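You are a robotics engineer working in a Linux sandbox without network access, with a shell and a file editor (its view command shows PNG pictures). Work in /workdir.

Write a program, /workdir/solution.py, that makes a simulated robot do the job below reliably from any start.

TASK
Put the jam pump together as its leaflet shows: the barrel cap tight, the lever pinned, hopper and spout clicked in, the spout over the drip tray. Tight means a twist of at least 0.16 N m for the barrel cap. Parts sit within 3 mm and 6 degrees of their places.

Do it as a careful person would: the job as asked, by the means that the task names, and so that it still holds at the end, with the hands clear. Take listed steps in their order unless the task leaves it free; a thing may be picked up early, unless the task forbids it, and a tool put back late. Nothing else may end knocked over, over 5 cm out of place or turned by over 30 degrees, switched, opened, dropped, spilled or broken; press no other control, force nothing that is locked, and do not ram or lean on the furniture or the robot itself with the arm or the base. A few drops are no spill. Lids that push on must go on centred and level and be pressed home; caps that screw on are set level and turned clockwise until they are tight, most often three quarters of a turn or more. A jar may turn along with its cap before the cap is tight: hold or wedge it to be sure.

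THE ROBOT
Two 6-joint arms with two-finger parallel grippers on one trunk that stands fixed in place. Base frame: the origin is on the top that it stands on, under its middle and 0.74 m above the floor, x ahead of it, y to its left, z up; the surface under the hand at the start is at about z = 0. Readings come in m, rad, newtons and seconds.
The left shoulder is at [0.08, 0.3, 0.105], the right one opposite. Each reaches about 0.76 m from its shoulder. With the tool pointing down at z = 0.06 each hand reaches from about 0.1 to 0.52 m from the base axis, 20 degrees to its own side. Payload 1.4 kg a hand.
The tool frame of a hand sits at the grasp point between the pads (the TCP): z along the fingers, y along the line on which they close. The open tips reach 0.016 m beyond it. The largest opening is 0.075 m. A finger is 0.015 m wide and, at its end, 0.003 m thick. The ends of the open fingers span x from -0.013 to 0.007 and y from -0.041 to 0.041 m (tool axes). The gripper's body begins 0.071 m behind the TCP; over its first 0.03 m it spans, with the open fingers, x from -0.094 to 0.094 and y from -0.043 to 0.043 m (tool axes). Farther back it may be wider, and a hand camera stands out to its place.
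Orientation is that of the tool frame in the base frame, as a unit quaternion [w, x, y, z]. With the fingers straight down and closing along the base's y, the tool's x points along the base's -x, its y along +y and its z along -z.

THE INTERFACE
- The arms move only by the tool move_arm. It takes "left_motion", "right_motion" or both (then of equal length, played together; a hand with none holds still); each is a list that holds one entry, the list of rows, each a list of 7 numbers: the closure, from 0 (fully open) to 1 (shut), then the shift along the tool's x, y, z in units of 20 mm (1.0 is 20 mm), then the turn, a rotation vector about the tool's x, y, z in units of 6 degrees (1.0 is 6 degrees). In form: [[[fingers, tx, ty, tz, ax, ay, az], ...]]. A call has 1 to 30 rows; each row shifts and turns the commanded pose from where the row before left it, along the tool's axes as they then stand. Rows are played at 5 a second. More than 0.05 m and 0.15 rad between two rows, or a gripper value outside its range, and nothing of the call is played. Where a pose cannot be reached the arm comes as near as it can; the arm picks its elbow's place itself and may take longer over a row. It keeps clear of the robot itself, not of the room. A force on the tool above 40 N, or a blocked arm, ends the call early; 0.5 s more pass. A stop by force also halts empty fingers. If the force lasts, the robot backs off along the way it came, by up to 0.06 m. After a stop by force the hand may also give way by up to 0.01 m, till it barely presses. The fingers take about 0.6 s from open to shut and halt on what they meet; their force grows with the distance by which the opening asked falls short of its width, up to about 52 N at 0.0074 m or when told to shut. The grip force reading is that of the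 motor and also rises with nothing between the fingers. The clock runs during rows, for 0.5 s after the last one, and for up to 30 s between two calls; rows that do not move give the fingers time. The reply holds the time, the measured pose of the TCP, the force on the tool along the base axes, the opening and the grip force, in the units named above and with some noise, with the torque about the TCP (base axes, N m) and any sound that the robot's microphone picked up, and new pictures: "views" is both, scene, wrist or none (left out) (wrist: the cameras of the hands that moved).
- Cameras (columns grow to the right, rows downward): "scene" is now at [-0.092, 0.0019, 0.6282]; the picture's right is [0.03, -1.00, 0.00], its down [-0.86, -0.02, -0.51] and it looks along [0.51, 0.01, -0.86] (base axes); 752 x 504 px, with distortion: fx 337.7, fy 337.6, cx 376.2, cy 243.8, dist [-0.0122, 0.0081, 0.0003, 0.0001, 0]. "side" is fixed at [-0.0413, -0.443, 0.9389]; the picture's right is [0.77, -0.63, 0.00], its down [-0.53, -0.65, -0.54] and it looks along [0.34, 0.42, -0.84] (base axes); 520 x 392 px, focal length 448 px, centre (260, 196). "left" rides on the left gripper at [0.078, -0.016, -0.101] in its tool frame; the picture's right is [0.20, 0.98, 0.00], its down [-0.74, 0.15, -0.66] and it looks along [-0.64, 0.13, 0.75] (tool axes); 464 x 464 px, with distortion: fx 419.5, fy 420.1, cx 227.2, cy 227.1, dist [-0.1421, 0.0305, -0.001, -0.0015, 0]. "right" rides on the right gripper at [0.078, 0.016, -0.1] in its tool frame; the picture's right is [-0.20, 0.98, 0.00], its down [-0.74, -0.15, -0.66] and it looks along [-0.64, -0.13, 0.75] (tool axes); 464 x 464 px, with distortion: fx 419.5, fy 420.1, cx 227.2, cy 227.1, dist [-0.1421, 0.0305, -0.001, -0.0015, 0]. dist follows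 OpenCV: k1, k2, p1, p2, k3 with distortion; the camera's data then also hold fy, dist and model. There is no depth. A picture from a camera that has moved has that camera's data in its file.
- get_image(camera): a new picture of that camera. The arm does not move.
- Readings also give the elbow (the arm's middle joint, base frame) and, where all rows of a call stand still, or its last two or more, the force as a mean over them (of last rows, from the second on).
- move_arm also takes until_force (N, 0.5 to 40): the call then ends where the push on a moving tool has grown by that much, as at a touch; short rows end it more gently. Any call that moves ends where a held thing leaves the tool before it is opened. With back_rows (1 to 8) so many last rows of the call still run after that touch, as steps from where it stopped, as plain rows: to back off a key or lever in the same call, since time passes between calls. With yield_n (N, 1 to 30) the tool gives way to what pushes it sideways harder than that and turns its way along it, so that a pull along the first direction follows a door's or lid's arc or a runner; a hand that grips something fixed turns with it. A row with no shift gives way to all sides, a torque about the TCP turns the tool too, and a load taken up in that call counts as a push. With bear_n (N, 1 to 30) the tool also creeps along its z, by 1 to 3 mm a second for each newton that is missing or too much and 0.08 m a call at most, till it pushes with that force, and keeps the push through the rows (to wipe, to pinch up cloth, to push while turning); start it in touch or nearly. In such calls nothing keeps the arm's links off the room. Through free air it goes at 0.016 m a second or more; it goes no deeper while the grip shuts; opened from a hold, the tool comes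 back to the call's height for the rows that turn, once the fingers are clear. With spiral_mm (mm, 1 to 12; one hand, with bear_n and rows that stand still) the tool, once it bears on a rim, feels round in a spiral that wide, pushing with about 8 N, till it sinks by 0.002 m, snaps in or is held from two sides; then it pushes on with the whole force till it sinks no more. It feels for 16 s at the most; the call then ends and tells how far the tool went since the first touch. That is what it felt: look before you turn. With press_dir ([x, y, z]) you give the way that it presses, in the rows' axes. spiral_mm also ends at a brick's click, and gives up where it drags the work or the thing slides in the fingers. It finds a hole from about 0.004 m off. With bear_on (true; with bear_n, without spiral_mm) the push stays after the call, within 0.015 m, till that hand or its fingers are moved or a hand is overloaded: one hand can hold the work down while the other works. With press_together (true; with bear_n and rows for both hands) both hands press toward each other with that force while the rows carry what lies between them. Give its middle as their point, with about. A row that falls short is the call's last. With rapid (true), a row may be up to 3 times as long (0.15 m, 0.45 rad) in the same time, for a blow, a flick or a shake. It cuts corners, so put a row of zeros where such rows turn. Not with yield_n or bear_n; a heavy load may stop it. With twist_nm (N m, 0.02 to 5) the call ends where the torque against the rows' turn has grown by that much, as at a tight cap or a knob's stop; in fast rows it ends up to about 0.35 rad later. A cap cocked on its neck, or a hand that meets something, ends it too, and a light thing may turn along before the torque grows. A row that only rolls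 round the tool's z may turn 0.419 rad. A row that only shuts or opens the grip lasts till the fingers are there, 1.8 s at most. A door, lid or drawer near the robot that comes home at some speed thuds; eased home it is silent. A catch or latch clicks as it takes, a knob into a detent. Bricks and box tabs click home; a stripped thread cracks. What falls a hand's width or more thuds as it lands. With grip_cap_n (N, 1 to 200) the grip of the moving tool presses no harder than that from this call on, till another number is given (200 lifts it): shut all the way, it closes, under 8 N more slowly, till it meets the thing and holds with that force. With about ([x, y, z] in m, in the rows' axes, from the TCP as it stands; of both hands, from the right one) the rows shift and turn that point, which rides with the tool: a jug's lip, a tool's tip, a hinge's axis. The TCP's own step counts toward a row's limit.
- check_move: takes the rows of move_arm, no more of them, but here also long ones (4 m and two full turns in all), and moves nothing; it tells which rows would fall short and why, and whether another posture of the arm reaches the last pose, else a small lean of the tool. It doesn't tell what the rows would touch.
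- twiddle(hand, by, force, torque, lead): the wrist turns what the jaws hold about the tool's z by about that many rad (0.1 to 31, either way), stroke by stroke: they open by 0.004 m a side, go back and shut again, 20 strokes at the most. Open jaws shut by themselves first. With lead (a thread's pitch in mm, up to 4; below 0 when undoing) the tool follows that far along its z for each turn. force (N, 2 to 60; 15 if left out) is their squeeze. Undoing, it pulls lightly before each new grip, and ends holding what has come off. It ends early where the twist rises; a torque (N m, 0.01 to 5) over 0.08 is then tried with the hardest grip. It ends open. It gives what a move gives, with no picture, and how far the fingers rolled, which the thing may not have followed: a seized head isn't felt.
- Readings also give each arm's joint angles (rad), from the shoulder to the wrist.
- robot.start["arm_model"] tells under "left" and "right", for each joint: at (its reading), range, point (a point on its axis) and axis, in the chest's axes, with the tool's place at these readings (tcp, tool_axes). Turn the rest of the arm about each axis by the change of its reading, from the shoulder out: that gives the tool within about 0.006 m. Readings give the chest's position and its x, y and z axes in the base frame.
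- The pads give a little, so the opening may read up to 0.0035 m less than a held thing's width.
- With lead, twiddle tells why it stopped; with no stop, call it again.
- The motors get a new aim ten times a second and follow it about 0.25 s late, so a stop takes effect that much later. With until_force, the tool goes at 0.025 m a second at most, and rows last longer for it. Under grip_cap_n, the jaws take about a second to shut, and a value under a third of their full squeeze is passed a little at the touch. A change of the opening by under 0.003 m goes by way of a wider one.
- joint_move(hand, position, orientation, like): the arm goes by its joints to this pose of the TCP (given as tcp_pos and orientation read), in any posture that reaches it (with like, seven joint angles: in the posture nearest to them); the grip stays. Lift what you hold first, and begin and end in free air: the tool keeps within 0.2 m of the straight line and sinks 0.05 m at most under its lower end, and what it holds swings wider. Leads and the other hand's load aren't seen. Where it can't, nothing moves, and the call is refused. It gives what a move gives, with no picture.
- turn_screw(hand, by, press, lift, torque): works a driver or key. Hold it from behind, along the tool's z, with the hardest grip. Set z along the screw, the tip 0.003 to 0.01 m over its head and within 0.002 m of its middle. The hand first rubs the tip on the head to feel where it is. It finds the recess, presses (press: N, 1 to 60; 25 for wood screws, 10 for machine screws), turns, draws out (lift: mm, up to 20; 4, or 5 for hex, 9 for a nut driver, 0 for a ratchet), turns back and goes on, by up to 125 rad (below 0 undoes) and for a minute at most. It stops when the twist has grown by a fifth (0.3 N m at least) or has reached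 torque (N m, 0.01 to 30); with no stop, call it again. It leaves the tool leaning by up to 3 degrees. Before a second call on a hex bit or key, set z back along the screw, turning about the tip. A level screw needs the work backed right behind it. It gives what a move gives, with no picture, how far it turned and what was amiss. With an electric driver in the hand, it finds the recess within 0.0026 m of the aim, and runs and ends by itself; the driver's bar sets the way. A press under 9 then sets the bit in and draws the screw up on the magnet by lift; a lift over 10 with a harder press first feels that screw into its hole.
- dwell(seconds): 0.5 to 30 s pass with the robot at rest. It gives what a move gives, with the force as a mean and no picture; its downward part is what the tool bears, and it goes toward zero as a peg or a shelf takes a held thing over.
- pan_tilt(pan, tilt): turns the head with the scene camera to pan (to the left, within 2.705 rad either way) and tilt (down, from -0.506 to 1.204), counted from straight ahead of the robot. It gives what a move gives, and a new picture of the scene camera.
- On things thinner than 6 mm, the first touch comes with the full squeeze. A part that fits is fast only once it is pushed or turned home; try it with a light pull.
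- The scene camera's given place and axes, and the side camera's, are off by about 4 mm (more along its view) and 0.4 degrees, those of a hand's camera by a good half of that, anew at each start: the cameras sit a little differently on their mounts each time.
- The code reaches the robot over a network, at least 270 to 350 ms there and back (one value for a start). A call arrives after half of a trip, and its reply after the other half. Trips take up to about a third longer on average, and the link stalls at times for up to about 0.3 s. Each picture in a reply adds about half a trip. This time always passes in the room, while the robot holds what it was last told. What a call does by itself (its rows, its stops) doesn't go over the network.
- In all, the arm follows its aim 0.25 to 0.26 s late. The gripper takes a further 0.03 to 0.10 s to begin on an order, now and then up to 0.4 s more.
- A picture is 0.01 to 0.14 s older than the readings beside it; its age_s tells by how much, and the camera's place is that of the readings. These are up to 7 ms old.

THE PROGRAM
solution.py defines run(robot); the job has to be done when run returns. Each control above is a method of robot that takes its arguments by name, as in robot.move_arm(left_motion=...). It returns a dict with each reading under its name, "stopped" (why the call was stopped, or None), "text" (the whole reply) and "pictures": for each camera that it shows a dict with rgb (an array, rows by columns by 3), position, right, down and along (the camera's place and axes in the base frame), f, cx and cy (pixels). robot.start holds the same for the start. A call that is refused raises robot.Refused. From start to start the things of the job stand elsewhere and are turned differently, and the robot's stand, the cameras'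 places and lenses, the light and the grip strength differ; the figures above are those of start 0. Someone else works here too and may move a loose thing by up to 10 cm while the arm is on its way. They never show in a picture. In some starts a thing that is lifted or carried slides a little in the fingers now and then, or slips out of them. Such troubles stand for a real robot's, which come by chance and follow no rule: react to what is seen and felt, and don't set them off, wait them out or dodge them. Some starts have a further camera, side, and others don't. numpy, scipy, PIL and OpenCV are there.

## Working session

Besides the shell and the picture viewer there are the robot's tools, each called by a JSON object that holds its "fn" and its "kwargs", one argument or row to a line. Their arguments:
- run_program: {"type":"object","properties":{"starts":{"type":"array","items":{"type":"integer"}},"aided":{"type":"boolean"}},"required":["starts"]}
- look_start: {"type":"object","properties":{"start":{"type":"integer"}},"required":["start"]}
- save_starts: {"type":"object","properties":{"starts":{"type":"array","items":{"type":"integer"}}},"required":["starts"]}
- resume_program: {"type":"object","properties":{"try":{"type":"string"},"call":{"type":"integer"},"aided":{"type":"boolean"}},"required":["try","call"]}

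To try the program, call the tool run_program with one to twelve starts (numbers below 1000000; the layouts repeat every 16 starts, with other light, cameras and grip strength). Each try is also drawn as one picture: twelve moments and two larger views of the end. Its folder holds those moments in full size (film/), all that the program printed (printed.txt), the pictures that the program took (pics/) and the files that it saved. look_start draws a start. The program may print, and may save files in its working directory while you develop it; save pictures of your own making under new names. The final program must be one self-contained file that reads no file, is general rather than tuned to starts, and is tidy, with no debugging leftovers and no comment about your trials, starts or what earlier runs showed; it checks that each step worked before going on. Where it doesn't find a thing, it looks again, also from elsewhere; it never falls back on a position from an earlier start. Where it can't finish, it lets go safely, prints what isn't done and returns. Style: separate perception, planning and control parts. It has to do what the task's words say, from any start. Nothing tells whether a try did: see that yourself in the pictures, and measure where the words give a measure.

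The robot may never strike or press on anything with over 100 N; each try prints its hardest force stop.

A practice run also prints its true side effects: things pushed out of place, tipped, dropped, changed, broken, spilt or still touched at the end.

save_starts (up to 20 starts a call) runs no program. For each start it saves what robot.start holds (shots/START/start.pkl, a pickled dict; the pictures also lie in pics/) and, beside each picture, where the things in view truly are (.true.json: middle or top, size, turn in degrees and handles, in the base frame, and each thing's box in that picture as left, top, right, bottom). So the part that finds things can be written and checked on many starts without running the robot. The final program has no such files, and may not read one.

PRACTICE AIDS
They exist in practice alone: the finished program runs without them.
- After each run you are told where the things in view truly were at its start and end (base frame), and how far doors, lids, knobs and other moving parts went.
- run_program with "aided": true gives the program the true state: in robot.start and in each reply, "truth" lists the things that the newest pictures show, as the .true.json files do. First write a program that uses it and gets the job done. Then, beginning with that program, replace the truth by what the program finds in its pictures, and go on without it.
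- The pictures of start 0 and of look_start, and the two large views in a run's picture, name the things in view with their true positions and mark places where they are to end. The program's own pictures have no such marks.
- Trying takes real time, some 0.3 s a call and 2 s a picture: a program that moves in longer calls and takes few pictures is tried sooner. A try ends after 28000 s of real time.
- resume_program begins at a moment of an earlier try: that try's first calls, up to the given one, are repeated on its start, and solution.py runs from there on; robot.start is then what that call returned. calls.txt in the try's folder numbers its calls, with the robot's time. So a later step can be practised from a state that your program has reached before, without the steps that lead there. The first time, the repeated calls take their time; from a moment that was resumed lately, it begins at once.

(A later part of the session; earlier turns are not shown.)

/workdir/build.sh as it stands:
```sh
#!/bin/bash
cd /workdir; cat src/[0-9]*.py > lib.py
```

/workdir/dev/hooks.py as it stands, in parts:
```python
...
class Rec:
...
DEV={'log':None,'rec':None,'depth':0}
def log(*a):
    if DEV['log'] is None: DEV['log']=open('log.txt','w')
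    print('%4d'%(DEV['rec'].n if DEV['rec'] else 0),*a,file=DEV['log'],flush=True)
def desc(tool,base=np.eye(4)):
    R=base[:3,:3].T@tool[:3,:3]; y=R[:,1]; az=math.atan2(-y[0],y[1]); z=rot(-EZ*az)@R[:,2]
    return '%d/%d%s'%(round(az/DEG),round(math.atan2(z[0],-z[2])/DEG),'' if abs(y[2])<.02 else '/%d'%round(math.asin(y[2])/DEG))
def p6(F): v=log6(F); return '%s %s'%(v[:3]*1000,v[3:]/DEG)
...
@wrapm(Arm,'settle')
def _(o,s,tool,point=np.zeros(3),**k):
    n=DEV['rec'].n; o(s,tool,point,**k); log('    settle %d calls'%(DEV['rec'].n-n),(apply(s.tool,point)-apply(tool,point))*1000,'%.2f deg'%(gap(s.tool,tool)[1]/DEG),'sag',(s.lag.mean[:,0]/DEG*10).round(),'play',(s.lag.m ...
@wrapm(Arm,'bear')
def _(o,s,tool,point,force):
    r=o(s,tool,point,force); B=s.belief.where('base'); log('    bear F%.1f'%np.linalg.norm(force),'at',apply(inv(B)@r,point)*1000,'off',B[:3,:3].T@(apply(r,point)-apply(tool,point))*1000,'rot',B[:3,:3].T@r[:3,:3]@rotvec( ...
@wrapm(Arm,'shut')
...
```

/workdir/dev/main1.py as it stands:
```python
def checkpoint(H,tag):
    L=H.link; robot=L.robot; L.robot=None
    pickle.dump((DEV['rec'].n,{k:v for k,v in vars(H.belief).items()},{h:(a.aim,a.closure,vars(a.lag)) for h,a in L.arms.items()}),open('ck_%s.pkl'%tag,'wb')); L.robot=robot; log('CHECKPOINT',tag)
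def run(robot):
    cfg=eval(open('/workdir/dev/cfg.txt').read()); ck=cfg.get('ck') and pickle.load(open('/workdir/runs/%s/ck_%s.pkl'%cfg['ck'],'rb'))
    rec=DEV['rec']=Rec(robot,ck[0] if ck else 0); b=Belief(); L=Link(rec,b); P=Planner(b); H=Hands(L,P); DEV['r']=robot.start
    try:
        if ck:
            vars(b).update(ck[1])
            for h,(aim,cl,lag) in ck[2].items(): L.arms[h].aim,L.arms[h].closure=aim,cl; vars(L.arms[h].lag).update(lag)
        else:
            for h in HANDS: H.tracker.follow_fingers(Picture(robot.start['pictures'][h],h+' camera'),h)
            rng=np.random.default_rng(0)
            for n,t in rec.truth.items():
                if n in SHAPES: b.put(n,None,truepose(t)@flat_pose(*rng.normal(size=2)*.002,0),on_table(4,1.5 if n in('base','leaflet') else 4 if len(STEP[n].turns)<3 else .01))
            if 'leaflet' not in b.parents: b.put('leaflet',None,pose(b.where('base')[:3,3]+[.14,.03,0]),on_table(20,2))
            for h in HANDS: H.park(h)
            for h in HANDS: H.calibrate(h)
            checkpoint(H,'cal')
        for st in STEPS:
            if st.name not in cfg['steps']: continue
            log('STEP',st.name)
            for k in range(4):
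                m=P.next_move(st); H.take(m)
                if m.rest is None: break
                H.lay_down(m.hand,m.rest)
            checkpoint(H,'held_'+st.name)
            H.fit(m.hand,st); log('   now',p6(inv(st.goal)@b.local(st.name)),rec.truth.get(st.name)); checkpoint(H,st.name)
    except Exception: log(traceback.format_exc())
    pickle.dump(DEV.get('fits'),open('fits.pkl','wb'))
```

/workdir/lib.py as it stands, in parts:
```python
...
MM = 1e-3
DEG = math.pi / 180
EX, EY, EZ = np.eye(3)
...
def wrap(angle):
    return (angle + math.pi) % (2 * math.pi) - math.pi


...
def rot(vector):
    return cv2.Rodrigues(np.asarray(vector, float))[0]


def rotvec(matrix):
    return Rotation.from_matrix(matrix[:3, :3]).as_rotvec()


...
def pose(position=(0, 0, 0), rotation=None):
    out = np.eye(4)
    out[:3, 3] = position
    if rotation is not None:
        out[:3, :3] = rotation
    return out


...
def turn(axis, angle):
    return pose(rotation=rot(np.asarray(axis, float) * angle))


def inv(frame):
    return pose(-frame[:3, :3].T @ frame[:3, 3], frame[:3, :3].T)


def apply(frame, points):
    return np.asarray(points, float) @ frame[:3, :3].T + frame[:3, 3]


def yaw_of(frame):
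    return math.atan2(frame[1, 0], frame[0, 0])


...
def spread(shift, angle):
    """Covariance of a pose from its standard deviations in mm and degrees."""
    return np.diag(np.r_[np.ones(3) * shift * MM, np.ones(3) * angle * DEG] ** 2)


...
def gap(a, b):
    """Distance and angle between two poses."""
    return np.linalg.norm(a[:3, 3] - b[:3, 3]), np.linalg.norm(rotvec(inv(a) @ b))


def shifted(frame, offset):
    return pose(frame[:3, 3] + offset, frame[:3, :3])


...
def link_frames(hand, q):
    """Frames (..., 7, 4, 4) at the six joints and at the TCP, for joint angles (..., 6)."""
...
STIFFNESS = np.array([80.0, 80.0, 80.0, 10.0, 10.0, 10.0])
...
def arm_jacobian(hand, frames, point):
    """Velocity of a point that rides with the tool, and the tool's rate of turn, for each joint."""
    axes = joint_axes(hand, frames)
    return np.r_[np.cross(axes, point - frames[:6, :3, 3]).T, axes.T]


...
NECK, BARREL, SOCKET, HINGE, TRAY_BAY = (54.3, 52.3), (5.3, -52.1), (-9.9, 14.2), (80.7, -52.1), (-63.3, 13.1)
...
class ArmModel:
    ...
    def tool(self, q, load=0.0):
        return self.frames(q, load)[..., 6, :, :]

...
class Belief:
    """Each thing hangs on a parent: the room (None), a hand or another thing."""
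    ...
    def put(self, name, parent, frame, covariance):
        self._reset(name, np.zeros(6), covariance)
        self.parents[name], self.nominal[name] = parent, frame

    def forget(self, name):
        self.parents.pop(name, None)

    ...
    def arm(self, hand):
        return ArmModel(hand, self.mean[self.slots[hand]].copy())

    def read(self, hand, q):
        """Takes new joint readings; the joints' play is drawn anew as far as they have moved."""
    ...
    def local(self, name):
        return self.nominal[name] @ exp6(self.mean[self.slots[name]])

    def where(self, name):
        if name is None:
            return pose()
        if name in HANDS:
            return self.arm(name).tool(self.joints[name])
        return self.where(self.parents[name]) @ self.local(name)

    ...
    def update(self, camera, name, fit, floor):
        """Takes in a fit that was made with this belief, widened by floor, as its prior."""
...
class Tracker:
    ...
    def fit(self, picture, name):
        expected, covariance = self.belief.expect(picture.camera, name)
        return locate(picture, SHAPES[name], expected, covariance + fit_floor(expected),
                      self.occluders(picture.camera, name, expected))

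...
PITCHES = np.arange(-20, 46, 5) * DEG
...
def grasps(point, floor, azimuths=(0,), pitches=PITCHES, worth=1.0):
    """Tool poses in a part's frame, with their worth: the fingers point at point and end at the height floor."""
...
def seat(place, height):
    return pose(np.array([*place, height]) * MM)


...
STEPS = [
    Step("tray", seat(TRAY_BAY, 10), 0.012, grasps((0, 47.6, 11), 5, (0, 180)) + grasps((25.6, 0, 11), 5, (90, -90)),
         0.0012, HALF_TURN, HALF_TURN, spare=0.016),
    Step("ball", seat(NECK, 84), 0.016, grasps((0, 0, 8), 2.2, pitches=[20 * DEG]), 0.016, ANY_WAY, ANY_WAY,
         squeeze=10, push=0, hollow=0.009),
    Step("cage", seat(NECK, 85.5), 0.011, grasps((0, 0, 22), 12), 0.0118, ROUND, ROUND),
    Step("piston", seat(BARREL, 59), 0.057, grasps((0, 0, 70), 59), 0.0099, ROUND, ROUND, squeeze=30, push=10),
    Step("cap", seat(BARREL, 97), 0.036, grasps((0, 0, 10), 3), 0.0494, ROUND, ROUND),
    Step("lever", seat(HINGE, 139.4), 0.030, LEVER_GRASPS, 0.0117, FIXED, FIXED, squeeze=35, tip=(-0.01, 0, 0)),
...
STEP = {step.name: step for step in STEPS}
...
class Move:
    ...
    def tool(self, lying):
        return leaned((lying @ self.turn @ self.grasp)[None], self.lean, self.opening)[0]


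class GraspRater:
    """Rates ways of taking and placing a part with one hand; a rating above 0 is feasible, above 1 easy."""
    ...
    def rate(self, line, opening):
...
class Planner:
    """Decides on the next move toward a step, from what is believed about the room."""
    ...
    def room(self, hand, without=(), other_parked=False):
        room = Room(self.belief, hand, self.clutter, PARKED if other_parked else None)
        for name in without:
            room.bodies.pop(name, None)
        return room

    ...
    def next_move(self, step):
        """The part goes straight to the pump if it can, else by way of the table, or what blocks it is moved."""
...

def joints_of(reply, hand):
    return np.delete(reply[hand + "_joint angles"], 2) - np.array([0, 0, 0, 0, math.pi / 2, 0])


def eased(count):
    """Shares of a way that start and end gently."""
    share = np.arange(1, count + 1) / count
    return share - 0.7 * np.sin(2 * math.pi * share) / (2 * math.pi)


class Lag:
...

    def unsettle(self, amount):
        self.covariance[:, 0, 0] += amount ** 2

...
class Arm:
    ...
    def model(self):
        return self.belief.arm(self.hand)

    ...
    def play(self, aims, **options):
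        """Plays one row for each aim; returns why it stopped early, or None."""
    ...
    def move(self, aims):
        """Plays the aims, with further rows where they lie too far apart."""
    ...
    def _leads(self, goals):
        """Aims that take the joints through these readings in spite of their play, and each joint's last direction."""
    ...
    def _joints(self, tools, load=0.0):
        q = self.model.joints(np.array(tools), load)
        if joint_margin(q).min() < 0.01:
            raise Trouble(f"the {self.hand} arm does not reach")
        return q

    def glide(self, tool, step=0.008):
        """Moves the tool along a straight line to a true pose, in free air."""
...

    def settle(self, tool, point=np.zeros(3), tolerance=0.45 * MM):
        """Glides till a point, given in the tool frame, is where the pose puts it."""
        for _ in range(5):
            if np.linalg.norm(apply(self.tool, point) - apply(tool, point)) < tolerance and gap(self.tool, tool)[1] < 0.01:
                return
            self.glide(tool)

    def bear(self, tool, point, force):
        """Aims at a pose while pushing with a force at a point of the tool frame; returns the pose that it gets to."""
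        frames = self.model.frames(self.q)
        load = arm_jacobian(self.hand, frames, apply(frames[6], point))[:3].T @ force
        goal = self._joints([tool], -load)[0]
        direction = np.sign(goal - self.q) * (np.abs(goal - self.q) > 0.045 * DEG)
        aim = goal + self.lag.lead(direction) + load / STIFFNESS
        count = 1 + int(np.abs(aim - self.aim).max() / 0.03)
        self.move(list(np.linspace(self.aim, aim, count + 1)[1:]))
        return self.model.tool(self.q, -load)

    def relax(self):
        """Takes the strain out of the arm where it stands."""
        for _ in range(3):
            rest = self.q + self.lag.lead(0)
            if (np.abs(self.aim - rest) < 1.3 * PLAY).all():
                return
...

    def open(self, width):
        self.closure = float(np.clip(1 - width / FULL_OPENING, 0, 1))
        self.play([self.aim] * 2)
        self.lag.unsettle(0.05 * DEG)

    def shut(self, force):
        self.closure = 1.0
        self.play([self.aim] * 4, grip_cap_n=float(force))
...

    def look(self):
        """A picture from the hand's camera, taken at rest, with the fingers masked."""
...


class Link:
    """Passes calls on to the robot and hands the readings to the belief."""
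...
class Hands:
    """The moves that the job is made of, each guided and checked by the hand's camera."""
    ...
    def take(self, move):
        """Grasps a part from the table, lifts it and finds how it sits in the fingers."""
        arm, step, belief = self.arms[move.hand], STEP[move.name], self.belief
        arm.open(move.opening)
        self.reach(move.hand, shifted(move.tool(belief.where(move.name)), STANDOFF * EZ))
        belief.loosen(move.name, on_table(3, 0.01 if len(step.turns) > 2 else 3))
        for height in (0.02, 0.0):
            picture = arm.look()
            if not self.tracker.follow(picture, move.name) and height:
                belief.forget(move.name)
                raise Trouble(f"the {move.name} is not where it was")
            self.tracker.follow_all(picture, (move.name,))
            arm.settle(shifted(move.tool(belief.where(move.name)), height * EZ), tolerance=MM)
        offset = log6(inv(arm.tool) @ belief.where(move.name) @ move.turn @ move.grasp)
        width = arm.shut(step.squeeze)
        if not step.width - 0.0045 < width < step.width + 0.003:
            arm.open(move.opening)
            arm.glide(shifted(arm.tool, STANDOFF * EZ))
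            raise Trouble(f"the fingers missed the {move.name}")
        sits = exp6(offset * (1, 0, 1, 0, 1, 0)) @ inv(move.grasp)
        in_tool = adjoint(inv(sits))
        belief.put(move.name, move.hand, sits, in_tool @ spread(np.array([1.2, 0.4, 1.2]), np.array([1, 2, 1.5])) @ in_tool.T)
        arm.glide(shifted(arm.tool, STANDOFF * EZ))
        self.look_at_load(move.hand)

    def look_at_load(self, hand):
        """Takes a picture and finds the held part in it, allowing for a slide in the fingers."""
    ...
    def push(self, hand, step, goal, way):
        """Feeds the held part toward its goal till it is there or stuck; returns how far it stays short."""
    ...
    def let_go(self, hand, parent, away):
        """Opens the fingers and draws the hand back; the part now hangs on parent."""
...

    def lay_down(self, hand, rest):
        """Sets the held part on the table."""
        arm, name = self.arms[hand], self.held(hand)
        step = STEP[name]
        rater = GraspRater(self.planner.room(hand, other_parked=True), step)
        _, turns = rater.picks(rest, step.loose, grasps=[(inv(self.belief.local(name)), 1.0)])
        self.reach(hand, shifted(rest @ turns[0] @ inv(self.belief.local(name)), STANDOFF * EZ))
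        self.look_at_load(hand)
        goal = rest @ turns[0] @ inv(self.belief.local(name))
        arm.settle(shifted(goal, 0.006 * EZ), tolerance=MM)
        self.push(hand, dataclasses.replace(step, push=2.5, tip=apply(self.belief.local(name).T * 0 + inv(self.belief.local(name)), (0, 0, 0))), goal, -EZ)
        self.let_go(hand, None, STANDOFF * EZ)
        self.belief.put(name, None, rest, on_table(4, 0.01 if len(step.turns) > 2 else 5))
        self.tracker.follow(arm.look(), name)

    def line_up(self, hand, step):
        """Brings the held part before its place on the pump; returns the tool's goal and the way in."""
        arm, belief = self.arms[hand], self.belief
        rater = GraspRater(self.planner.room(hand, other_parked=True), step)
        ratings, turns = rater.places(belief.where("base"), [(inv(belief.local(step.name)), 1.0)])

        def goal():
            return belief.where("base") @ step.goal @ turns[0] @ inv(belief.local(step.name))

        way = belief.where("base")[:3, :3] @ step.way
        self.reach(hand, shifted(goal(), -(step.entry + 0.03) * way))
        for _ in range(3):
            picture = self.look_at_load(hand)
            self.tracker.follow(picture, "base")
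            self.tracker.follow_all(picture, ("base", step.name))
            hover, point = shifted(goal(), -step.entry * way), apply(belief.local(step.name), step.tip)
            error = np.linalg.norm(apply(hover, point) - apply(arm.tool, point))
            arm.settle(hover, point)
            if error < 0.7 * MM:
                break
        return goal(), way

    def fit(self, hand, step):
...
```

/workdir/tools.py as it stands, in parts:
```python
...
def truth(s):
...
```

```bash
cd /workdir && python - <<'E'
import re
p='src/50_arms.py'; s=open(p).read()
s=s.replace('''def joints_of(reply, hand):
    return np.delete(reply[hand + "_joint angles"], 2) - np.array([0, 0, 0, 0, math.pi / 2, 0])
''','''def joints_of(reply, hand):
    """The joint readings, made finer by the reading of the tool's pose."""
    q = np.delete(reply[hand + "_joint angles"], 2) - np.array([0, 0, 0, 0, math.pi / 2, 0])
    frames = link_frames(hand, q)
    axes = Rotation.from_quat(np.roll(reply[hand + "_orientation"], -1)).as_matrix()
    miss = np.r_[reply[hand + "_tcp_pos"] - frames[6, :3, 3], rotvec(axes @ frames[6, :3, :3].T)]
    jacobian = arm_jacobian(hand, frames, frames[6, :3, 3])
    weighted = jacobian.T * np.repeat([15.0, 1.4], 3) ** 2
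    return q + np.linalg.solve(weighted @ jacobian + np.eye(6), weighted @ miss)
''')
s=s.replace('''    def bear(self, tool, point, force):
        """Aims at a pose while pushing with a force at a point of the tool frame; returns the pose that it gets to."""
        frames = self.model.frames(self.q)
        load = arm_jacobian(self.hand, frames, apply(frames[6], point))[:3].T @ force
        goal = self._joints([tool], -load)[0]
''','''    def _load(self, q, point, force, torque=np.zeros(3)):
        """The joint torques that make the tool push at a point of its frame, and twist."""
        frames = self.model.frames(q)
        return arm_jacobian(self.hand, frames, apply(frames[6], point)).T @ np.r_[force, torque]

    def sweep(self, tools, point, force, **options):
        """Takes the tool through true poses, one a row, pushing all the while; returns why it stopped, or None."""
        goals = self._joints(tools)
        loads = np.array([self._load(q, point, force) for q in goals])
        aims, _ = self._leads(self._joints(tools, -loads))
        return self.play(list(aims + loads / STIFFNESS), **options)

    def bear(self, tool, point, force, torque=np.zeros(3)):
        """Aims at a pose while pushing with a force at a point of the tool frame; returns the pose that it gets to."""
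        load = self._load(self.q, point, force, torque)
        goal = self._joints([tool], -load)[0]
''')
open(p,'w').write(s)
p='src/42_steps.py'; s=open(p).read()
s=s.replace('seat(NECK, 85.5), 0.011, grasps((0, 0, 22), 12)','seat(NECK, 78), 0.018, grasps((0, 0, 24), 16)').replace('seat(BARREL, 59), 0.057','seat(BARREL, 60), 0.056').replace('seat(TRAY_BAY, 10)','seat(TRAY_BAY, 10.5)')
s=s.replace('grasps((0, 0, 10), 3), 0.0494','grasps((0, 0, 10), 3, pitches=PITCHES[7:13]), 0.0494')
open(p,'w').write(s)
E
cat > dev/exp_cap.py <<'E'
def run(robot):
    cfg=eval(open('/workdir/dev/cfg.txt').read()); ck=pickle.load(open('/workdir/runs/%s/ck_%s.pkl'%cfg['ck'],'rb'))
    rec=DEV['rec']=Rec(robot,ck[0]); b=Belief(); L=Link(rec,b); P=Planner(b); H=Hands(L,P); DEV['r']=robot.start
    try:
        vars(b).update(ck[1])
        for h,(aim,cl,lag) in ck[2].items(): L.arms[h].aim,L.arms[h].closure=aim,cl
        b.forget('ball')
        st=STEP['cap']; m=P.next_move(st); H.take(m); checkpoint(H,'held_cap'); hand=m.hand; arm=L.arms[hand]
        goal,way=H.line_up(hand,st); H.push(hand,st,goal,way); H.look_at_load(hand); log(rec.truth['cap']); checkpoint(H,'set_cap')
        sits=b.local('cap'); point=sits[:3,3]
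        rater=GraspRater(P.room(hand,other_parked=True),st)
        def capframe():
            B=b.where('base'); c=inv(B)@arm.tool@sits
            return B@pose((*st.goal[:2,3],c[2,3]),rot(EZ*yaw_of(c)))
        def run_(sign,stepdeg):
            c=capframe(); tools=np.array([c@turn(EZ,sign*a*DEG)@inv(sits) for a in np.arange(0,240,stepdeg)])
            ok=rater.rate(tools[:,None],0.064)>0.15; n=np.argmin(np.r_[ok[1:],False])+1
            return tools[:n]
        total=0
        for k in range(8):
            tools=run_(-1,3); log('stroke',len(tools)*3,desc(tools[0],b.where('base')))
            stop=None
            for i in range(0,len(tools),6):
                y0=yaw_of(capframe())
                stop=arm.sweep(tools[i:i+6],point,-3*EZ,twist_nm=0.25)
                total-=wrap(yaw_of(capframe())-y0)
                r=DEV['r']; log('  tw %.0f'%(total/DEG),apply(inv(b.where('base')),apply(arm.tool,point))*1000,'F',r[hand+'_contact_force'],'T',r[hand+'_ft_torque'],'lag',(arm.aim-arm.q)/DEG*10,stop)
                if stop: break
            if stop: break
            arm.relax(); arm.open(0.064); b.put('cap','base',inv(b.where('base'))@capframe(),spread(1,1))
            arm.sweep(run_(1,6),point,0*EZ); arm.look(); log(rec.truth['cap']); arm.shut(20)
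        checkpoint(H,'stop_cap'); arm.look(); log(rec.truth['cap'])
    except Exception: log(traceback.format_exc())
E
python - <<'E'
s=open('/workdir/dev/main1.py').read()
i=s.index('def run(robot)'); open('/workdir/dev/hooks.py','a').write(s[:i]); open('/workdir/dev/main1.py','w').write(s[i:])
E
echo "dict(ck=('011_start0','piston'))" > dev/cfg.txt; ./build.sh; cat lib.py dev/hooks.py dev/exp_cap.py > solution.py; python -c "import solution"
```

```text
(no output)
```

{"fn": "resume_program", "kwargs": {
  "try": "011_start0",
  "call": 223,
  "aided": true
}}

```text
start 0: the program ran to its end; ended at 731 s after 151 calls; force stops 0; side effects: none; picture: runs/012_start0/film.png
truly, at the start (base frame, m): jam pump base middle [0.371, 0.003, 0.083], turned -85.0 degrees; drip tray middle [0.195, 0.117, 0.009], turned -170.0 degrees; valve ball middle [0.475, 0.181, 0.008], turned -167.0 degrees; valve cage middle [0.21, 0.344, 0.015], turned 125.0 degrees; pump piston middle [0.183, 0.005, 0.04], turned -113.0 degrees; pump lever middle [0.462, -0.309, 0.009], turned 100.0 degrees; hinge pin middle [0.274, -0.15, 0.01], turned -84.0 degrees; hopper lid middle [0.386, 0.327, 0.017], turned -109.0 degrees; barrel cap middle [0.253, -0.271, 0.009], turned 104.0 degrees; filling spout middle [0.123, 0.206, 0.021], turned -39.0 degrees; jam hopper middle [0.348, 0.186, 0.052], turned -81.0 degrees; sliding lid middle [0.364, 0.446, 0.014], turned -90.0 degrees; sliding lid middle [0.264, 0.446, 0.014], turned -90.0 degrees; sliding lid middle [0.364, 0.542, 0.014], turned -90.0 degrees; sliding lid middle [0.264, 0.542, 0.014], turned -90.0 degrees; leaflet middle [0.629, 0.02, 0.133], turned -90.0 degrees
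truly, at the end (base frame, m): jam pump base middle [0.371, 0.003, 0.083], turned -85.0 degrees; drip tray middle [0.307, 0.011, 0.02], turned 95.0 degrees; valve ball middle [0.421, 0.059, 0.068], turned -136.0 degrees; valve cage middle [0.42, 0.06, 0.093], turned 155.0 degrees; pump piston middle [0.38, -0.048, 0.1], turned -63.0 degrees; pump lever middle [0.462, -0.309, 0.009], turned 100.0 degrees; hinge pin middle [0.274, -0.15, 0.01], turned -84.0 degrees; hopper lid middle [0.386, 0.327, 0.017], turned -109.0 degrees; barrel cap middle [0.38, -0.048, 0.112], turned 161.0 degrees; filling spout middle [0.123, 0.206, 0.021], turned -39.0 degrees; jam hopper middle [0.348, 0.186, 0.052], turned -81.0 degrees; leaflet middle [0.629, 0.02, 0.133], turned -90.0 degrees
```

```bash
cd /workdir; grep -v ' fit ' runs/012_start0/log.txt | cut -c1-200
```

```text
 223   MOVE cap 1.52 right ('-31/30', array([-6. ,  0. , 20.4])) False
 224     route right 1 0.0s
 230     settle 4 calls [-0.4 -0.7 -0.6] 0.18 deg sag [ 0. -2.  0. -0. -1.  0.] play [0. 0. 2. 1. 1. 2.]
 232     settle 1 calls [-0.1 -0.1  0.2] 0.16 deg sag [-0. -1.  0. -0. -1.  0.] play [0. 1. 2. 1. 1. 2.]
 233     shut w 49.2 F 18.3
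 235 CHECKPOINT held_cap
 235     route right 2 0.0s
 243     settle 5 calls [-0.1 -0.1 -0.4] 0.18 deg sag [ 1. -3. -4. -8.  1.  1.] play [1. 1. 1. 1. 1. 1.]
 249     settle 5 calls [-0.3 -0.  -1. ] 0.13 deg sag [ 1. -5. -3. -8.  2.  2.] play [1. 1. 2. 2. 1. 2.]
 249    lined up 30/30 in hand [ 5.1 -0.2 20.4] [  -0.1 -149.8   -0.5] Fread [-0.1, -0.6, -1.4]
 250     bear F0.0 at [  5.4 -51.5 128.6] off [ 0.1  0.6 -0.4] rot [ 0.1 -0.1 -0.3] Fread [ 0.7  0.6 -0.2] w 49.2
 251     bear F0.0 at [  4.4 -51.  126.1] off [-0.9  1.1  0.5] rot [0.1 0.  0.2] Fread [-0.1 -0.6 -1.9] w 49.2
 252     bear F0.0 at [  5.4 -51.9 123.9] off [0.1 0.2 0.8] rot [ 0.  -0.1  0.1] Fread [-0.  -0.  -1.7] w 49.2
 253     bear F0.0 at [  4.6 -51.2 120.9] off [-0.7  0.9 -0. ] rot [ 0.  -0.   0.1] Fread [ 0.   0.3 -1. ] w 49.2
 254     bear F0.0 at [  4.5 -51.  117.5] off [-0.8  1.1 -0.4] rot [ 0.1 -0.   0.2] Fread [ 0.9  0.5 -0.5] w 49.2
 255     bear F0.0 at [  5.2 -51.3 114.4] off [-0.1  0.8 -0.1] rot [ 0.1 -0.1  0.1] Fread [ 0.2  0.2 -0.9] w 49.2
 256     bear F0.0 at [  4.8 -51.9 111.7] off [-0.5  0.2  0.3] rot [ 0.  -0.   0.1] Fread [ 0.6  0.4 -1.2] w 49.2
 257     bear F0.0 at [  5.5 -51.8 108.7] off [ 0.2  0.3 -0. ] rot [ 0.1 -0.1  0.1] Fread [ 0.4  0.1 -1.9] w 49.2
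 258     bear F0.0 at [  5.4 -52.  106.7] off [0.1 0.1 1. ] rot [ 0.1 -0.   0. ] Fread [-0.3 -1.  -1.9] w 49.2
 259     bear F0.0 at [  5.3 -51.4 105.1] off [0.  0.7 1.4] rot [ 0.1 -0.1  0.1] Fread [ 1.7  0.1 -2.3] w 49.2
 260     bear F0.0 at [  5.5 -51.8 104.8] off [0.2 0.3 2.6] rot [ 0.3 -0.5  0. ] Fread [1.8 1.1 1.8] w 49.2
 261     bear F2.5 at [  5.7 -51.1 105.1] off [0.4 1.  3.3] rot [ 0.2 -0.7  0.2] Fread [-1.2  0.6 -1.2] w 49.2
 262     bear F5.0 at [  6.9 -52.  105.3] off [1.6 0.1 3.3] rot [ 0.2 -0.6  0.1] Fread [-0.8  1.   4.5] w 49.2
 263    pushed, short 7.7
 264 {'name': 'barrel cap', 'centre': [0.38, -0.048, 0.114], 'size': [0.05, 0.05, 0.018], 'yaw': 170.0, 'tilt': 0, 'foot_top_z': [0.105, 0.123]}
 264 CHECKPOINT set_cap
 264 stroke 78 30/31
 265   tw 15 [  5.1 -51.9 103.7] F [-1.5, -0.7, 0.4] T [-0.09, -0.03, 0.08] lag [ 1.5  4.1  3.  10.3  0.8  6.6] None
 266   tw 33 [  5.1 -52.  103.7] F [0.8, -1.8, 1.1] T [0.03, -0.03, 0.08] lag [3.  5.3 1.2 9.4 1.1 7. ] None
 267   tw 51 [  5.2 -52.3 104. ] F [0.9, 0.2, 0.3] T [-0.13, 0.07, 0.02] lag [ 3.1  9.5 -5.3 11.2 -2.1  9. ] None
 268   tw 69 [  5.2 -51.8 103.2] F [-0.3, -2.7, -0.2] T [0.03, -0.05, 0.01] lag [ 2.4  7.1 -3.9  3.9 -4.3  7.1] None
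 269   tw 75 [  5.1 -51.8 103.2] F [-0.3, -1.9, -0.5] T [0.02, -0.04, 0.06] lag [ 1.9  7.3 -4.8  1.8 -5.9  4.6] None
 273 {'name': 'barrel cap', 'centre': [0.38, -0.048, 0.114], 'size': [0.05, 0.05, 0.018], 'yaw': 94.0, 'tilt': 0, 'foot_top_z': [0.105, 0.123]}
 274     shut w 49.3 F 19.0
 274 stroke 150 105/31
 275   tw 90 [  5.1 -51.9 110.6] F [2.6, -0.3, 3.4] T [0.05, 0.17, 0.06] lag [ 0.2  4.1  4.1 -0.4  9.3  2.6] None
 276   tw 108 [  4.  -51.  110.1] F [1.2, 0.3, 2.6] T [0.07, -0.01, 0.06] lag [ 0.8  5.1  1.4  6.2 12.6  4.7] None
 277   tw 126 [  4.7 -51.5 110.2] F [0.7, 0.2, 2.5] T [-0.03, -0.09, 0.04] lag [1.5 3.  5.6 6.7 9.1 3.8] None
 278   tw 144 [  4.5 -51.4 109.9] F [2.5, 0.6, 2.8] T [0.02, 0.01, 0.06] lag [ 0.8  5.3  1.8 12.   4.7  3.4] None
 279   tw 162 [  4.3 -51.6 109.5] F [0.0, -0.3, 0.0] T [-0.1, -0.05, 0.02] lag [ 1.3  5.6 -0.  12.4  3.1  5.2] None
 280   tw 180 [  4.5 -51.8 109.7] F [0.4, 0.0, 1.7] T [0.08, -0.01, 0.04] lag [ 1.7  5.8 -0.4 10.4 -0.   5.5] None
 281   tw 197 [  4.8 -52.  109.5] F [-0.1, -1.3, 1.1] T [-0.08, 0.03, 0.03] lag [ 4.   7.  -2.6  9.1  2.4  9.7] None
 282   tw 216 [  4.6 -51.8 109.2] F [1.0, -2.9, 0.0] T [0.09, -0.09, 0.04] lag [ 2.3  4.7 -0.8  0.7 -3.2  5.1] None
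 283   tw 222 [  4.6 -51.8 109.2] F [-0.5, -1.9, 0.1] T [-0.05, 0.07, 0.04] lag [ 2.8  7.  -4.5  2.5 -2.3  8.1] None
 287 {'name': 'barrel cap', 'centre': [0.38, -0.048, 0.113], 'size': [0.05, 0.05, 0.018], 'yaw': -53.0, 'tilt': 0, 'foot_top_z': [0.104, 0.122]}
 288     shut w 47.9 F 17.8
 288 stroke 147 103/31
 289   tw 236 [  4.8 -52.  115.2] F [-0.2, -0.6, 1.8] T [0.07, -0.19, -0.03] lag [  2.1  -2.5  13.2 -10.3  14.3   9.8] None
 290   tw 254 [  4.3 -51.5 114.9] F [-0.6, -0.8, 3.7] T [0.01, -0.08, 0.08] lag [ 1.6  1.9  6.4  1.8 12.6  5.5] None
 291   tw 273 [  4.2 -51.7 115. ] F [2.4, 1.6, 2.6] T [0.03, 0.12, 0.07] lag [1.8 1.7 7.6 3.8 8.9 2.6] None
 292   tw 290 [  4.3 -52.1 114.7] F [-0.6, 0.4, 1.7] T [-0.03, -0.08, 0.08] lag [3.  4.1 3.7 9.  8.9 7.8] None
 293   tw 309 [  4.  -52.  114.7] F [-0.4, -2.0, -0.5] T [-0.06, -0.04, 0.08] lag [ 2.1  5.7  0.5 10.5  3.5  4.3] None
 294   tw 326 [  4.2 -52.2 114.7] F [-1.3, -2.4, 0.4] T [0.07, -0.02, 0.06] lag [3.7 4.7 2.  6.6 3.9 6.9] None
 295   tw 344 [  4.3 -51.8 114.3] F [-1.0, -3.1, 0.0] T [0.17, -0.04, 0.06] lag [ 3.7  5.3 -0.3  5.   2.1  7.4] None
 296   tw 362 [  4.5 -51.6 114. ] F [-0.1, 0.1, 0.9] T [-0.13, 0.08, 0.02] lag [ 4.1  7.6 -5.   4.1  1.4  7.5] None
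 297   tw 366 [  4.7 -51.5 113.7] F [-2.6, -3.5, -0.4] T [0.12, -0.09, 0.02] lag [ 2.4  2.4  1.6 -2.9 -2.9  5.3] None
 302 {'name': 'barrel cap', 'centre': [0.38, -0.048, 0.112], 'size': [0.05, 0.05, 0.018], 'yaw': 161.0, 'tilt': 0, 'foot_top_z': [0.103, 0.121]}
 303     shut w 8.8 F 31.6
 303 stroke 144 103/31
 304   tw 381 [  5.8 -51.9 121.4] F [-1.0, -1.2, -0.7] T [0.05, -0.04, 0.02] lag [ 3.1  1.3  8.  -2.4 14.9  4.6] None
 305   tw 399 [  4.9 -51.  121.3] F [1.8, 0.0, 2.1] T [0.01, -0.03, 0.06] lag [ 1.4  2.7  6.5  3.7 11.9  3. ] None
 306   tw 416 [  5.3 -51.8 121.2] F [-2.3, -1.2, -0.2] T [0.04, -0.03, 0.06] lag [2.5 2.4 7.3 6.  9.  4.3] None
 307   tw 434 [  4.9 -51.6 121.2] F [0.6, 0.2, 2.1] T [0.01, -0.02, 0.02] lag [ 1.5  5.1  3.6 10.9  5.5  6. ] None
 308   tw 452 [  5.1 -51.7 121.3] F [-0.3, -0.3, 1.0] T [0.01, -0.03, 0.01] lag [ 1.5  4.8  3.4 10.   1.   4.3] None
 309   tw 470 [  5.4 -52.  121.7] F [0.6, 0.3, 1.3] T [-0.02, 0.0, 0.05] lag [3.7 6.  2.3 9.1 2.6 8.2] None
 310   tw 488 [  5.1 -52.1 121.6] F [-1.2, -1.3, 1.1] T [0.01, -0.05, -0.02] lag [ 2.6  7.7 -1.1  7.  -2.4  7.5] None
 311   tw 506 [  5.  -52.1 121.6] F [-0.7, -1.7, 0.5] T [-0.06, -0.03, 0.01] lag [ 2.8 10.7 -6.5  5.6 -3.8  7.5] None
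 315 {'name': 'barrel cap', 'centre': [0.38, -0.048, 0.112], 'size': [0.05, 0.05, 0.018], 'yaw': 161.0, 'tilt': 0, 'foot_top_z': [0.103, 0.121]}
 316     shut w 8.9 F 30.5
 316 stroke 141 100/31
 317   tw 521 [  5.3 -51.1 130.5] F [3.3, 1.0, 3.0] T [0.03, -0.09, 0.08] lag [ 1.3 -0.   9.9 -3.5 13.3  4.5] None
 318   tw 539 [  5.3 -52.  130.4] F [0.8, 0.0, 3.1] T [-0.01, -0.03, 0.01] lag [ 3.3  0.3  9.9 -0.2 14.1  9.2] None
 319   tw 557 [  5.2 -52.3 130.4] F [1.1, 1.2, 2.4] T [0.0, -0.05, 0.02] lag [ 4.5  2.5  7.   5.5 13.3  9.7] None
 320   tw 575 [  5.  -51.8 130.5] F [1.9, 0.2, 3.3] T [0.02, -0.02, 0.01] lag [2.4 2.2 8.9 5.4 6.5 6.9] None
 321   tw 593 [  5.3 -52.5 130.5] F [2.3, 1.0, 2.0] T [-0.02, -0.01, 0.02] lag [ 3.3  5.3  2.6 10.   3.   6.8] None
 322   tw 611 [  4.7 -52.1 130.4] F [0.2, 0.9, 0.1] T [0.01, 0.01, 0.02] lag [ 2.3  5.9  1.3  7.8 -0.4  6.7] None
 323   tw 629 [  5.2 -52.1 130.6] F [-1.5, -1.7, 0.6] T [-0.03, -0.01, 0.05] lag [ 3.4  5.8  1.3  4.2 -1.2  7.4] None
 324   tw 644 [  4.9 -51.9 130.8] F [-0.3, -0.6, 0.7] T [-0.04, 0.01, 0.0] lag [ 2.7  6.9 -0.7  0.9 -3.5  7.7] None
 329 {'name': 'barrel cap', 'centre': [0.38, -0.048, 0.112], 'size': [0.05, 0.05, 0.018], 'yaw': 161.0, 'tilt': 0, 'foot_top_z': [0.103, 0.121]}
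 330     shut w 0.0 F 0.1
 330 stroke 132 95/31
 331   tw 659 [  4.7 -55.5 134.2] F [-1.5, -1.9, -1.0] T [0.01, 0.01, -0.01] lag [ 2.1 -2.5  5.  -4.2  3.3  3.4] None
 332   tw 677 [  3.4 -56.6 134.2] F [1.0, 0.6, 2.2] T [0.01, 0.04, 0.03] lag [ 3.5 -1.5  4.9 -3.7  2.9  5.6] None
 333   tw 695 [  1.4 -56.3 134.1] F [0.8, 0.7, 0.7] T [-0.03, 0.03, 0.05] lag [ 3.5 -0.2  4.  -3.5  4.8  6.6] None
 334   tw 713 [ -0.1 -56.  133.8] F [-0.9, -1.3, -1.7] T [0.0, -0.01, 0.01] lag [ 2.7  2.3 -0.3 -1.6  3.7  7.1] None
 335   tw 731 [  0.1 -55.  134.6] F [-1.0, -0.4, -0.5] T [-0.01, -0.02, -0.01] lag [ 2.2  3.1 -0.9 -0.9  2.5  6.6] None
 336   tw 749 [  0.8 -53.1 134.9] F [0.0, -0.5, 0.4] T [-0.02, 0.01, 0.0] lag [ 1.9  3.1 -1.9 -0.2  2.3  3.1] None
 337   tw 767 [  3.  -51.8 136.3] F [-0.8, -0.2, -0.2] T [0.02, -0.01, -0.02] lag [ 2.4  6.1 -5.6  4.2  0.9  6.5] None
 338   tw 773 [  3.1 -49.9 136.2] F [-1.2, -1.4, -1.0] T [0.0, 0.0, 0.01] lag [ 1.   2.2 -0.1 -0.1  1.6  6.4] None
 344 {'name': 'barrel cap', 'centre': [0.38, -0.048, 0.112], 'size': [0.05, 0.05, 0.018], 'yaw': 161.0, 'tilt': 0, 'foot_top_z': [0.103, 0.121]}
 345     shut w 0.0 F 0.0
 345 stroke 123 93/31
 346   tw 788 [  4.2 -54.7 147.4] F [0.9, 0.5, 0.8] T [0.03, 0.03, 0.0] lag [ 0.3 -8.3  9.3 -8.2  1.4  1.6] None
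 347   tw 806 [  2.5 -56.1 146.8] F [-0.6, 0.3, 0.7] T [-0.02, -0.01, -0.01] lag [ 3.6 -6.4  6.4 -6.8  4.8  2.5] None
 348   tw 824 [  0.8 -55.5 147. ] F [0.9, 0.2, -0.3] T [0.0, -0.01, -0.03] lag [ 3.8 -2.7  2.4 -3.1  7.7  4.9] None
 349   tw 842 [  1.1 -54.9 147.9] F [1.4, 0.4, 0.2] T [-0.01, 0.02, 0.04] lag [ 3.9 -1.4  1.5 -0.7  6.3  4.2] None
 350   tw 859 [  0.2 -53.4 149.2] F [-0.8, -1.5, -1.1] T [0.0, -0.01, 0.02] lag [ 3.   1.1  0.1 -0.8  7.6  5.3] None
 351   tw 877 [  2.2 -51.3 150. ] F [-1.1, -1.0, -1.3] T [0.04, -0.01, 0.02] lag [ 1.8 -0.8  2.5 -0.6  3.6  3.3] None
 352   tw 892 [  2.4 -49.9 150.1] F [-1.3, -2.0, -1.9] T [0.05, -0.04, 0.0] lag [ 1.6 -0.5  1.8 -2.1  4.6  3.4] None
 358 {'name': 'barrel cap', 'centre': [0.38, -0.048, 0.112], 'size': [0.05, 0.05, 0.018], 'yaw': 161.0, 'tilt': 0, 'foot_top_z': [0.103, 0.121]}
 359     shut w 0.8 F 0.0
 359 stroke 114 87/31
 360   tw 908 [  4.5 -55.3 162.4] F [3.3, 1.0, 2.1] T [0.01, 0.04, 0.06] lag [ 1.8 -7.3 10.1 -8.1  1.9  2.4] None
 361   tw 925 [  2.2 -55.3 161.4] F [1.0, 0.3, 1.3] T [-0.01, 0.02, -0.01] lag [ 2.7 -3.   2.6 -2.6  5.7  5.9] None
 362   tw 943 [ -0.  -54.5 161. ] F [3.1, 1.7, 0.6] T [-0.01, 0.01, 0.05] lag [ 1.2 -3.7  4.4 -5.7  4.6  3.4] None
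 363   tw 961 [ -0.1 -54.3 163.5] F [0.2, -0.9, 0.0] T [0.02, -0.01, 0.03] lag [ 1.3  0.9  1.8 -2.9  3.4  4.3] None
 364   tw 979 [  0.1 -52.7 163.4] F [-0.7, -0.2, -1.1] T [0.02, 0.02, 0.04] lag [ 1.7  0.2  1.7 -3.2  5.2  2.5] None
 365   tw 997 [  1.9 -51.9 164.6] F [0.4, -0.5, -0.1] T [0.05, 0.05, 0.03] lag [ 1.9  1.3  0.3 -1.7  2.2  3.3] None
 366   tw 1003 [  2.4 -51.8 165. ] F [-0.9, -0.8, -0.4] T [-0.02, -0.03, 0.0] lag [ 3.7  2.7 -1.  -0.1  5.7  8.4] None
 372 {'name': 'barrel cap', 'centre': [0.38, -0.048, 0.112], 'size': [0.05, 0.05, 0.018], 'yaw': 161.0, 'tilt': 0, 'foot_top_z': [0.103, 0.121]}
 373     shut w 0.0 F 0.0
 373 CHECKPOINT stop_cap
 374 {'name': 'barrel cap', 'centre': [0.38, -0.048, 0.112], 'size': [0.05, 0.05, 0.018], 'yaw': 161.0, 'tilt': 0, 'foot_top_z': [0.103, 0.121]}
```

```bash
cd /workdir
python - <<'E'
p='src/50_arms.py'; s=open(p).read()
s=s.replace('''    def settle(self, tool, point=np.zeros(3), tolerance=0.45 * MM):
        """Glides till a point, given in the tool frame, is where the pose puts it."""
        for _ in range(5):
            if np.linalg.norm(apply(self.tool, point) - apply(tool, point)) < tolerance and gap(self.tool, tool)[1] < 0.01:
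                return
            self.glide(tool)
''','''    def miss(self, tool, point, way):
        """How far a point of the tool frame is from where the pose puts it; along way that counts for little."""
        off = apply(self.tool, point) - apply(tool, point)
        return np.linalg.norm(off - 0.7 * (off @ way) * way)

    def settle(self, tool, point=np.zeros(3), way=np.zeros(3), tolerance=0.5 * MM):
        for tries in range(5):
            if self.miss(tool, point, way) < tolerance * (1 + 0.2 * tries) and gap(self.tool, tool)[1] < 0.01:
                return
            self.glide(tool)
''')
s=s.replace('''        self.play([self.aim] * 2)
        self.lag.unsettle(0.05 * DEG)
''','''        self.aim_off_load()
''').replace('''        self.aim_off_load()
''','''        self.play([self.aim] * 2)
        self.lag.unload()
''')
s=s.replace('''    def unsettle(self, amount):''','''    def unload(self):
        self.mean[:, 0], self.covariance[:, 0, 1], self.covariance[:, 1, 0] = 0, 0, 0
        self.covariance[:, 0, 0] = (0.08 * DEG) ** 2

    def unsettle(self, amount):''')
open(p,'w').write(s)

p='src/60_job.py'; s=open(p).read()
s=s.replace('''            error = np.linalg.norm(apply(hover, point) - apply(arm.tool, point))
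            arm.settle(hover, point)
''','''            error = arm.miss(hover, point, way)
            arm.settle(hover, point, way)
''').replace("arm.settle(shifted(move.tool(belief.where(move.name)), height * EZ), tolerance=MM)","arm.settle(shifted(move.tool(belief.where(move.name)), height * EZ), tolerance=MM + 0.05 * height)")
s=s.replace("tip=apply(self.belief.local(name).T * 0 + inv(self.belief.local(name)), (0, 0, 0)))","tip=inv(self.belief.local(name))[:3, 3])")
open(p,'w').write(s)
p='dev/hooks.py'; s=open(p).read()
s=s.replace("def _(o,s,tool,point=np.zeros(3),**k):\n    n=DEV['rec'].n; o(s,tool,point,**k)","def _(o,s,tool,point=np.zeros(3),*a,**k):\n    n=DEV['rec'].n; o(s,tool,point,*a,**k)")
s=s.replace("def _(o,s,tool,point,force):\n    r=o(s,tool,point,force);","def _(o,s,tool,point,force,*a):\n    r=o(s,tool,point,force,*a);")
s=s.replace("'w %.1f'%(s.width*1000)); return r","'w %.1f'%(s.width*1000),'Tz %.2f'%DEV['r'][s.hand+'_ft_torque'][2]); return r")
open(p,'w').write(s)
E
cat > dev/exp_cap.py <<'E'
def run(robot):
    cfg=eval(open('/workdir/dev/cfg.txt').read()); ck=pickle.load(open('/workdir/runs/%s/ck_%s.pkl'%cfg['ck'],'rb'))
    rec=DEV['rec']=Rec(robot,ck[0]); b=Belief(); L=Link(rec,b); P=Planner(b); H=Hands(L,P); DEV['r']=robot.start
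    try:
        vars(b).update(ck[1])
        for h,(aim,cl,lag) in ck[2].items(): L.arms[h].aim,L.arms[h].closure=aim,cl
        b.forget('ball')
        st=STEP['cap']; m=P.next_move(st); H.take(m); checkpoint(H,'held_cap'); hand=m.hand; arm=L.arms[hand]
        goal,way=H.line_up(hand,st); H.push(hand,st,goal,way); H.look_at_load(hand); log(rec.truth['cap']); checkpoint(H,'set_cap')
        sits=b.local('cap'); point=sits[:3,3]
        rater=GraspRater(P.room(hand,other_parked=True),st); z=[0.105]
        def capframe():
            B=b.where('base'); c=inv(B)@arm.tool@sits
            return B@pose((*st.goal[:2,3],z[0]),rot(EZ*yaw_of(c)))
        def run_(sign,stepdeg):
            c=capframe(); tools=np.array([c@turn(EZ,sign*a*DEG)@inv(sits) for a in np.arange(0,240,stepdeg)])
            ok=rater.rate(tools[:,None],0.064)>0.15; n=np.argmin(np.r_[ok[1:],False])+1
            return tools[:n]
        total=0; arm.lag.unload()
        def rep(stop):
            r=DEV['r']; log('  tw %.0f'%(total/DEG),apply(inv(b.where('base')),apply(arm.tool,point))*1000,'F',r[hand+'_contact_force'],'T',r[hand+'_ft_torque'],'lag',(arm.aim-arm.q)/DEG*10,stop)
        for k in range(12):
            tools=run_(-1,4); log('stroke',len(tools)*4,desc(tools[0],b.where('base')))
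            stop=None; N=30 if total<330*DEG else 6
            for i in range(0,len(tools),N):
                y0=yaw_of(capframe())
                stop=arm.sweep(tools[i:i+N],point,-3*EZ,twist_nm=0.15)
                d=-wrap(yaw_of(capframe())-y0); total+=d; z[0]-=d/2/np.pi*.0022; rep(stop)
                if stop: break
            if stop: break
            arm.relax(); arm.open(0.064); b.put('cap','base',inv(b.where('base'))@capframe(),spread(1,1))
            arm.sweep(run_(1,7),point,0*EZ); arm.settle(capframe()@inv(sits),tolerance=MM); arm.look(); log(rec.truth['cap']); arm.shut(12)
        arm.relax(); checkpoint(H,'stop_cap'); arm.look(); log(rec.truth['cap'])
        arm.open(0.064); arm.sweep(run_(1,7),point,0*EZ); arm.settle(capframe()@inv(sits),tolerance=MM); arm.shut(45)
        y0=yaw_of(capframe())
        for T in (0.1,.2,.2,.3,.3,.3,.4,.4,.4,.5,.5,.5,.6,.6,.7,.7,.8,.8,.9,1.0,1.1,1.2,1.3,1.4):
            arm.bear(capframe()@inv(sits),point,-2*EZ,-T*EZ); log('T',T,'turned %.1f'%(-wrap(yaw_of(capframe())-y0)/DEG))
            if 'crack' in DEV['r']['text']: break
        arm.relax(); arm.look(); log(rec.truth['cap'])
        b.put('cap',hand,sits,spread(1,1)); H.let_go(hand,'base',0.06*EZ); checkpoint(H,'cap')
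        for st in STEPS[5:]:
            log('STEP',st.name)
            for k in range(4):
                m=P.next_move(st); H.take(m)
                if m.rest is None: break
                H.lay_down(m.hand,m.rest)
            checkpoint(H,'held_'+st.name)
            H.fit(m.hand,st); log('   now',p6(inv(st.goal)@b.local(st.name)),rec.truth.get(st.name)); checkpoint(H,st.name)
    except Exception: log(traceback.format_exc())
E
./build.sh; cat lib.py dev/hooks.py dev/exp_cap.py > solution.py; python -c "import solution"
```

```text
(no output)
```

{"fn": "resume_program", "kwargs": {
  "try": "011_start0",
  "call": 223,
  "aided": true
}}

```text
start 0: the program ran to its end; ended at 792 s after 215 calls; force stops 0; side effects: none; picture: runs/013_start0/film.png
truly, at the start (base frame, m): jam pump base middle [0.371, 0.003, 0.083], turned -85.0 degrees; drip tray middle [0.195, 0.117, 0.009], turned -170.0 degrees; valve ball middle [0.475, 0.181, 0.008], turned -167.0 degrees; valve cage middle [0.21, 0.344, 0.015], turned 125.0 degrees; pump piston middle [0.183, 0.005, 0.04], turned -113.0 degrees; pump lever middle [0.462, -0.309, 0.009], turned 100.0 degrees; hinge pin middle [0.274, -0.15, 0.01], turned -84.0 degrees; hopper lid middle [0.386, 0.327, 0.017], turned -109.0 degrees; barrel cap middle [0.253, -0.271, 0.009], turned 104.0 degrees; filling spout middle [0.123, 0.206, 0.021], turned -39.0 degrees; jam hopper middle [0.348, 0.186, 0.052], turned -81.0 degrees; sliding lid middle [0.364, 0.446, 0.014], turned -90.0 degrees; sliding lid middle [0.264, 0.446, 0.014], turned -90.0 degrees; sliding lid middle [0.364, 0.542, 0.014], turned -90.0 degrees; sliding lid middle [0.264, 0.542, 0.014], turned -90.0 degrees; leaflet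 middle [0.629, 0.02, 0.133], turned -90.0 degrees
truly, at the end (base frame, m): jam pump base middle [0.371, 0.003, 0.083], turned -85.0 degrees; drip tray middle [0.307, 0.011, 0.02], turned 95.0 degrees; valve cage middle [0.42, 0.06, 0.093], turned 155.0 degrees; pump lever middle [0.384, -0.048, 0.149], turned -85.0 degrees; hinge pin middle [0.511, -0.102, 0.014], turned -6.0 degrees; hopper lid middle [0.386, 0.327, 0.017], turned -109.0 degrees; barrel cap middle [0.38, -0.048, 0.113], turned 55.0 degrees; filling spout middle [0.152, 0.007, 0.008], turned -111.0 degrees; jam hopper middle [0.348, 0.186, 0.052], turned -81.0 degrees; leaflet middle [0.629, 0.02, 0.133], turned -90.0 degrees; sliding lid middle [0.264, 0.446, 0.014], turned -90.0 degrees
```

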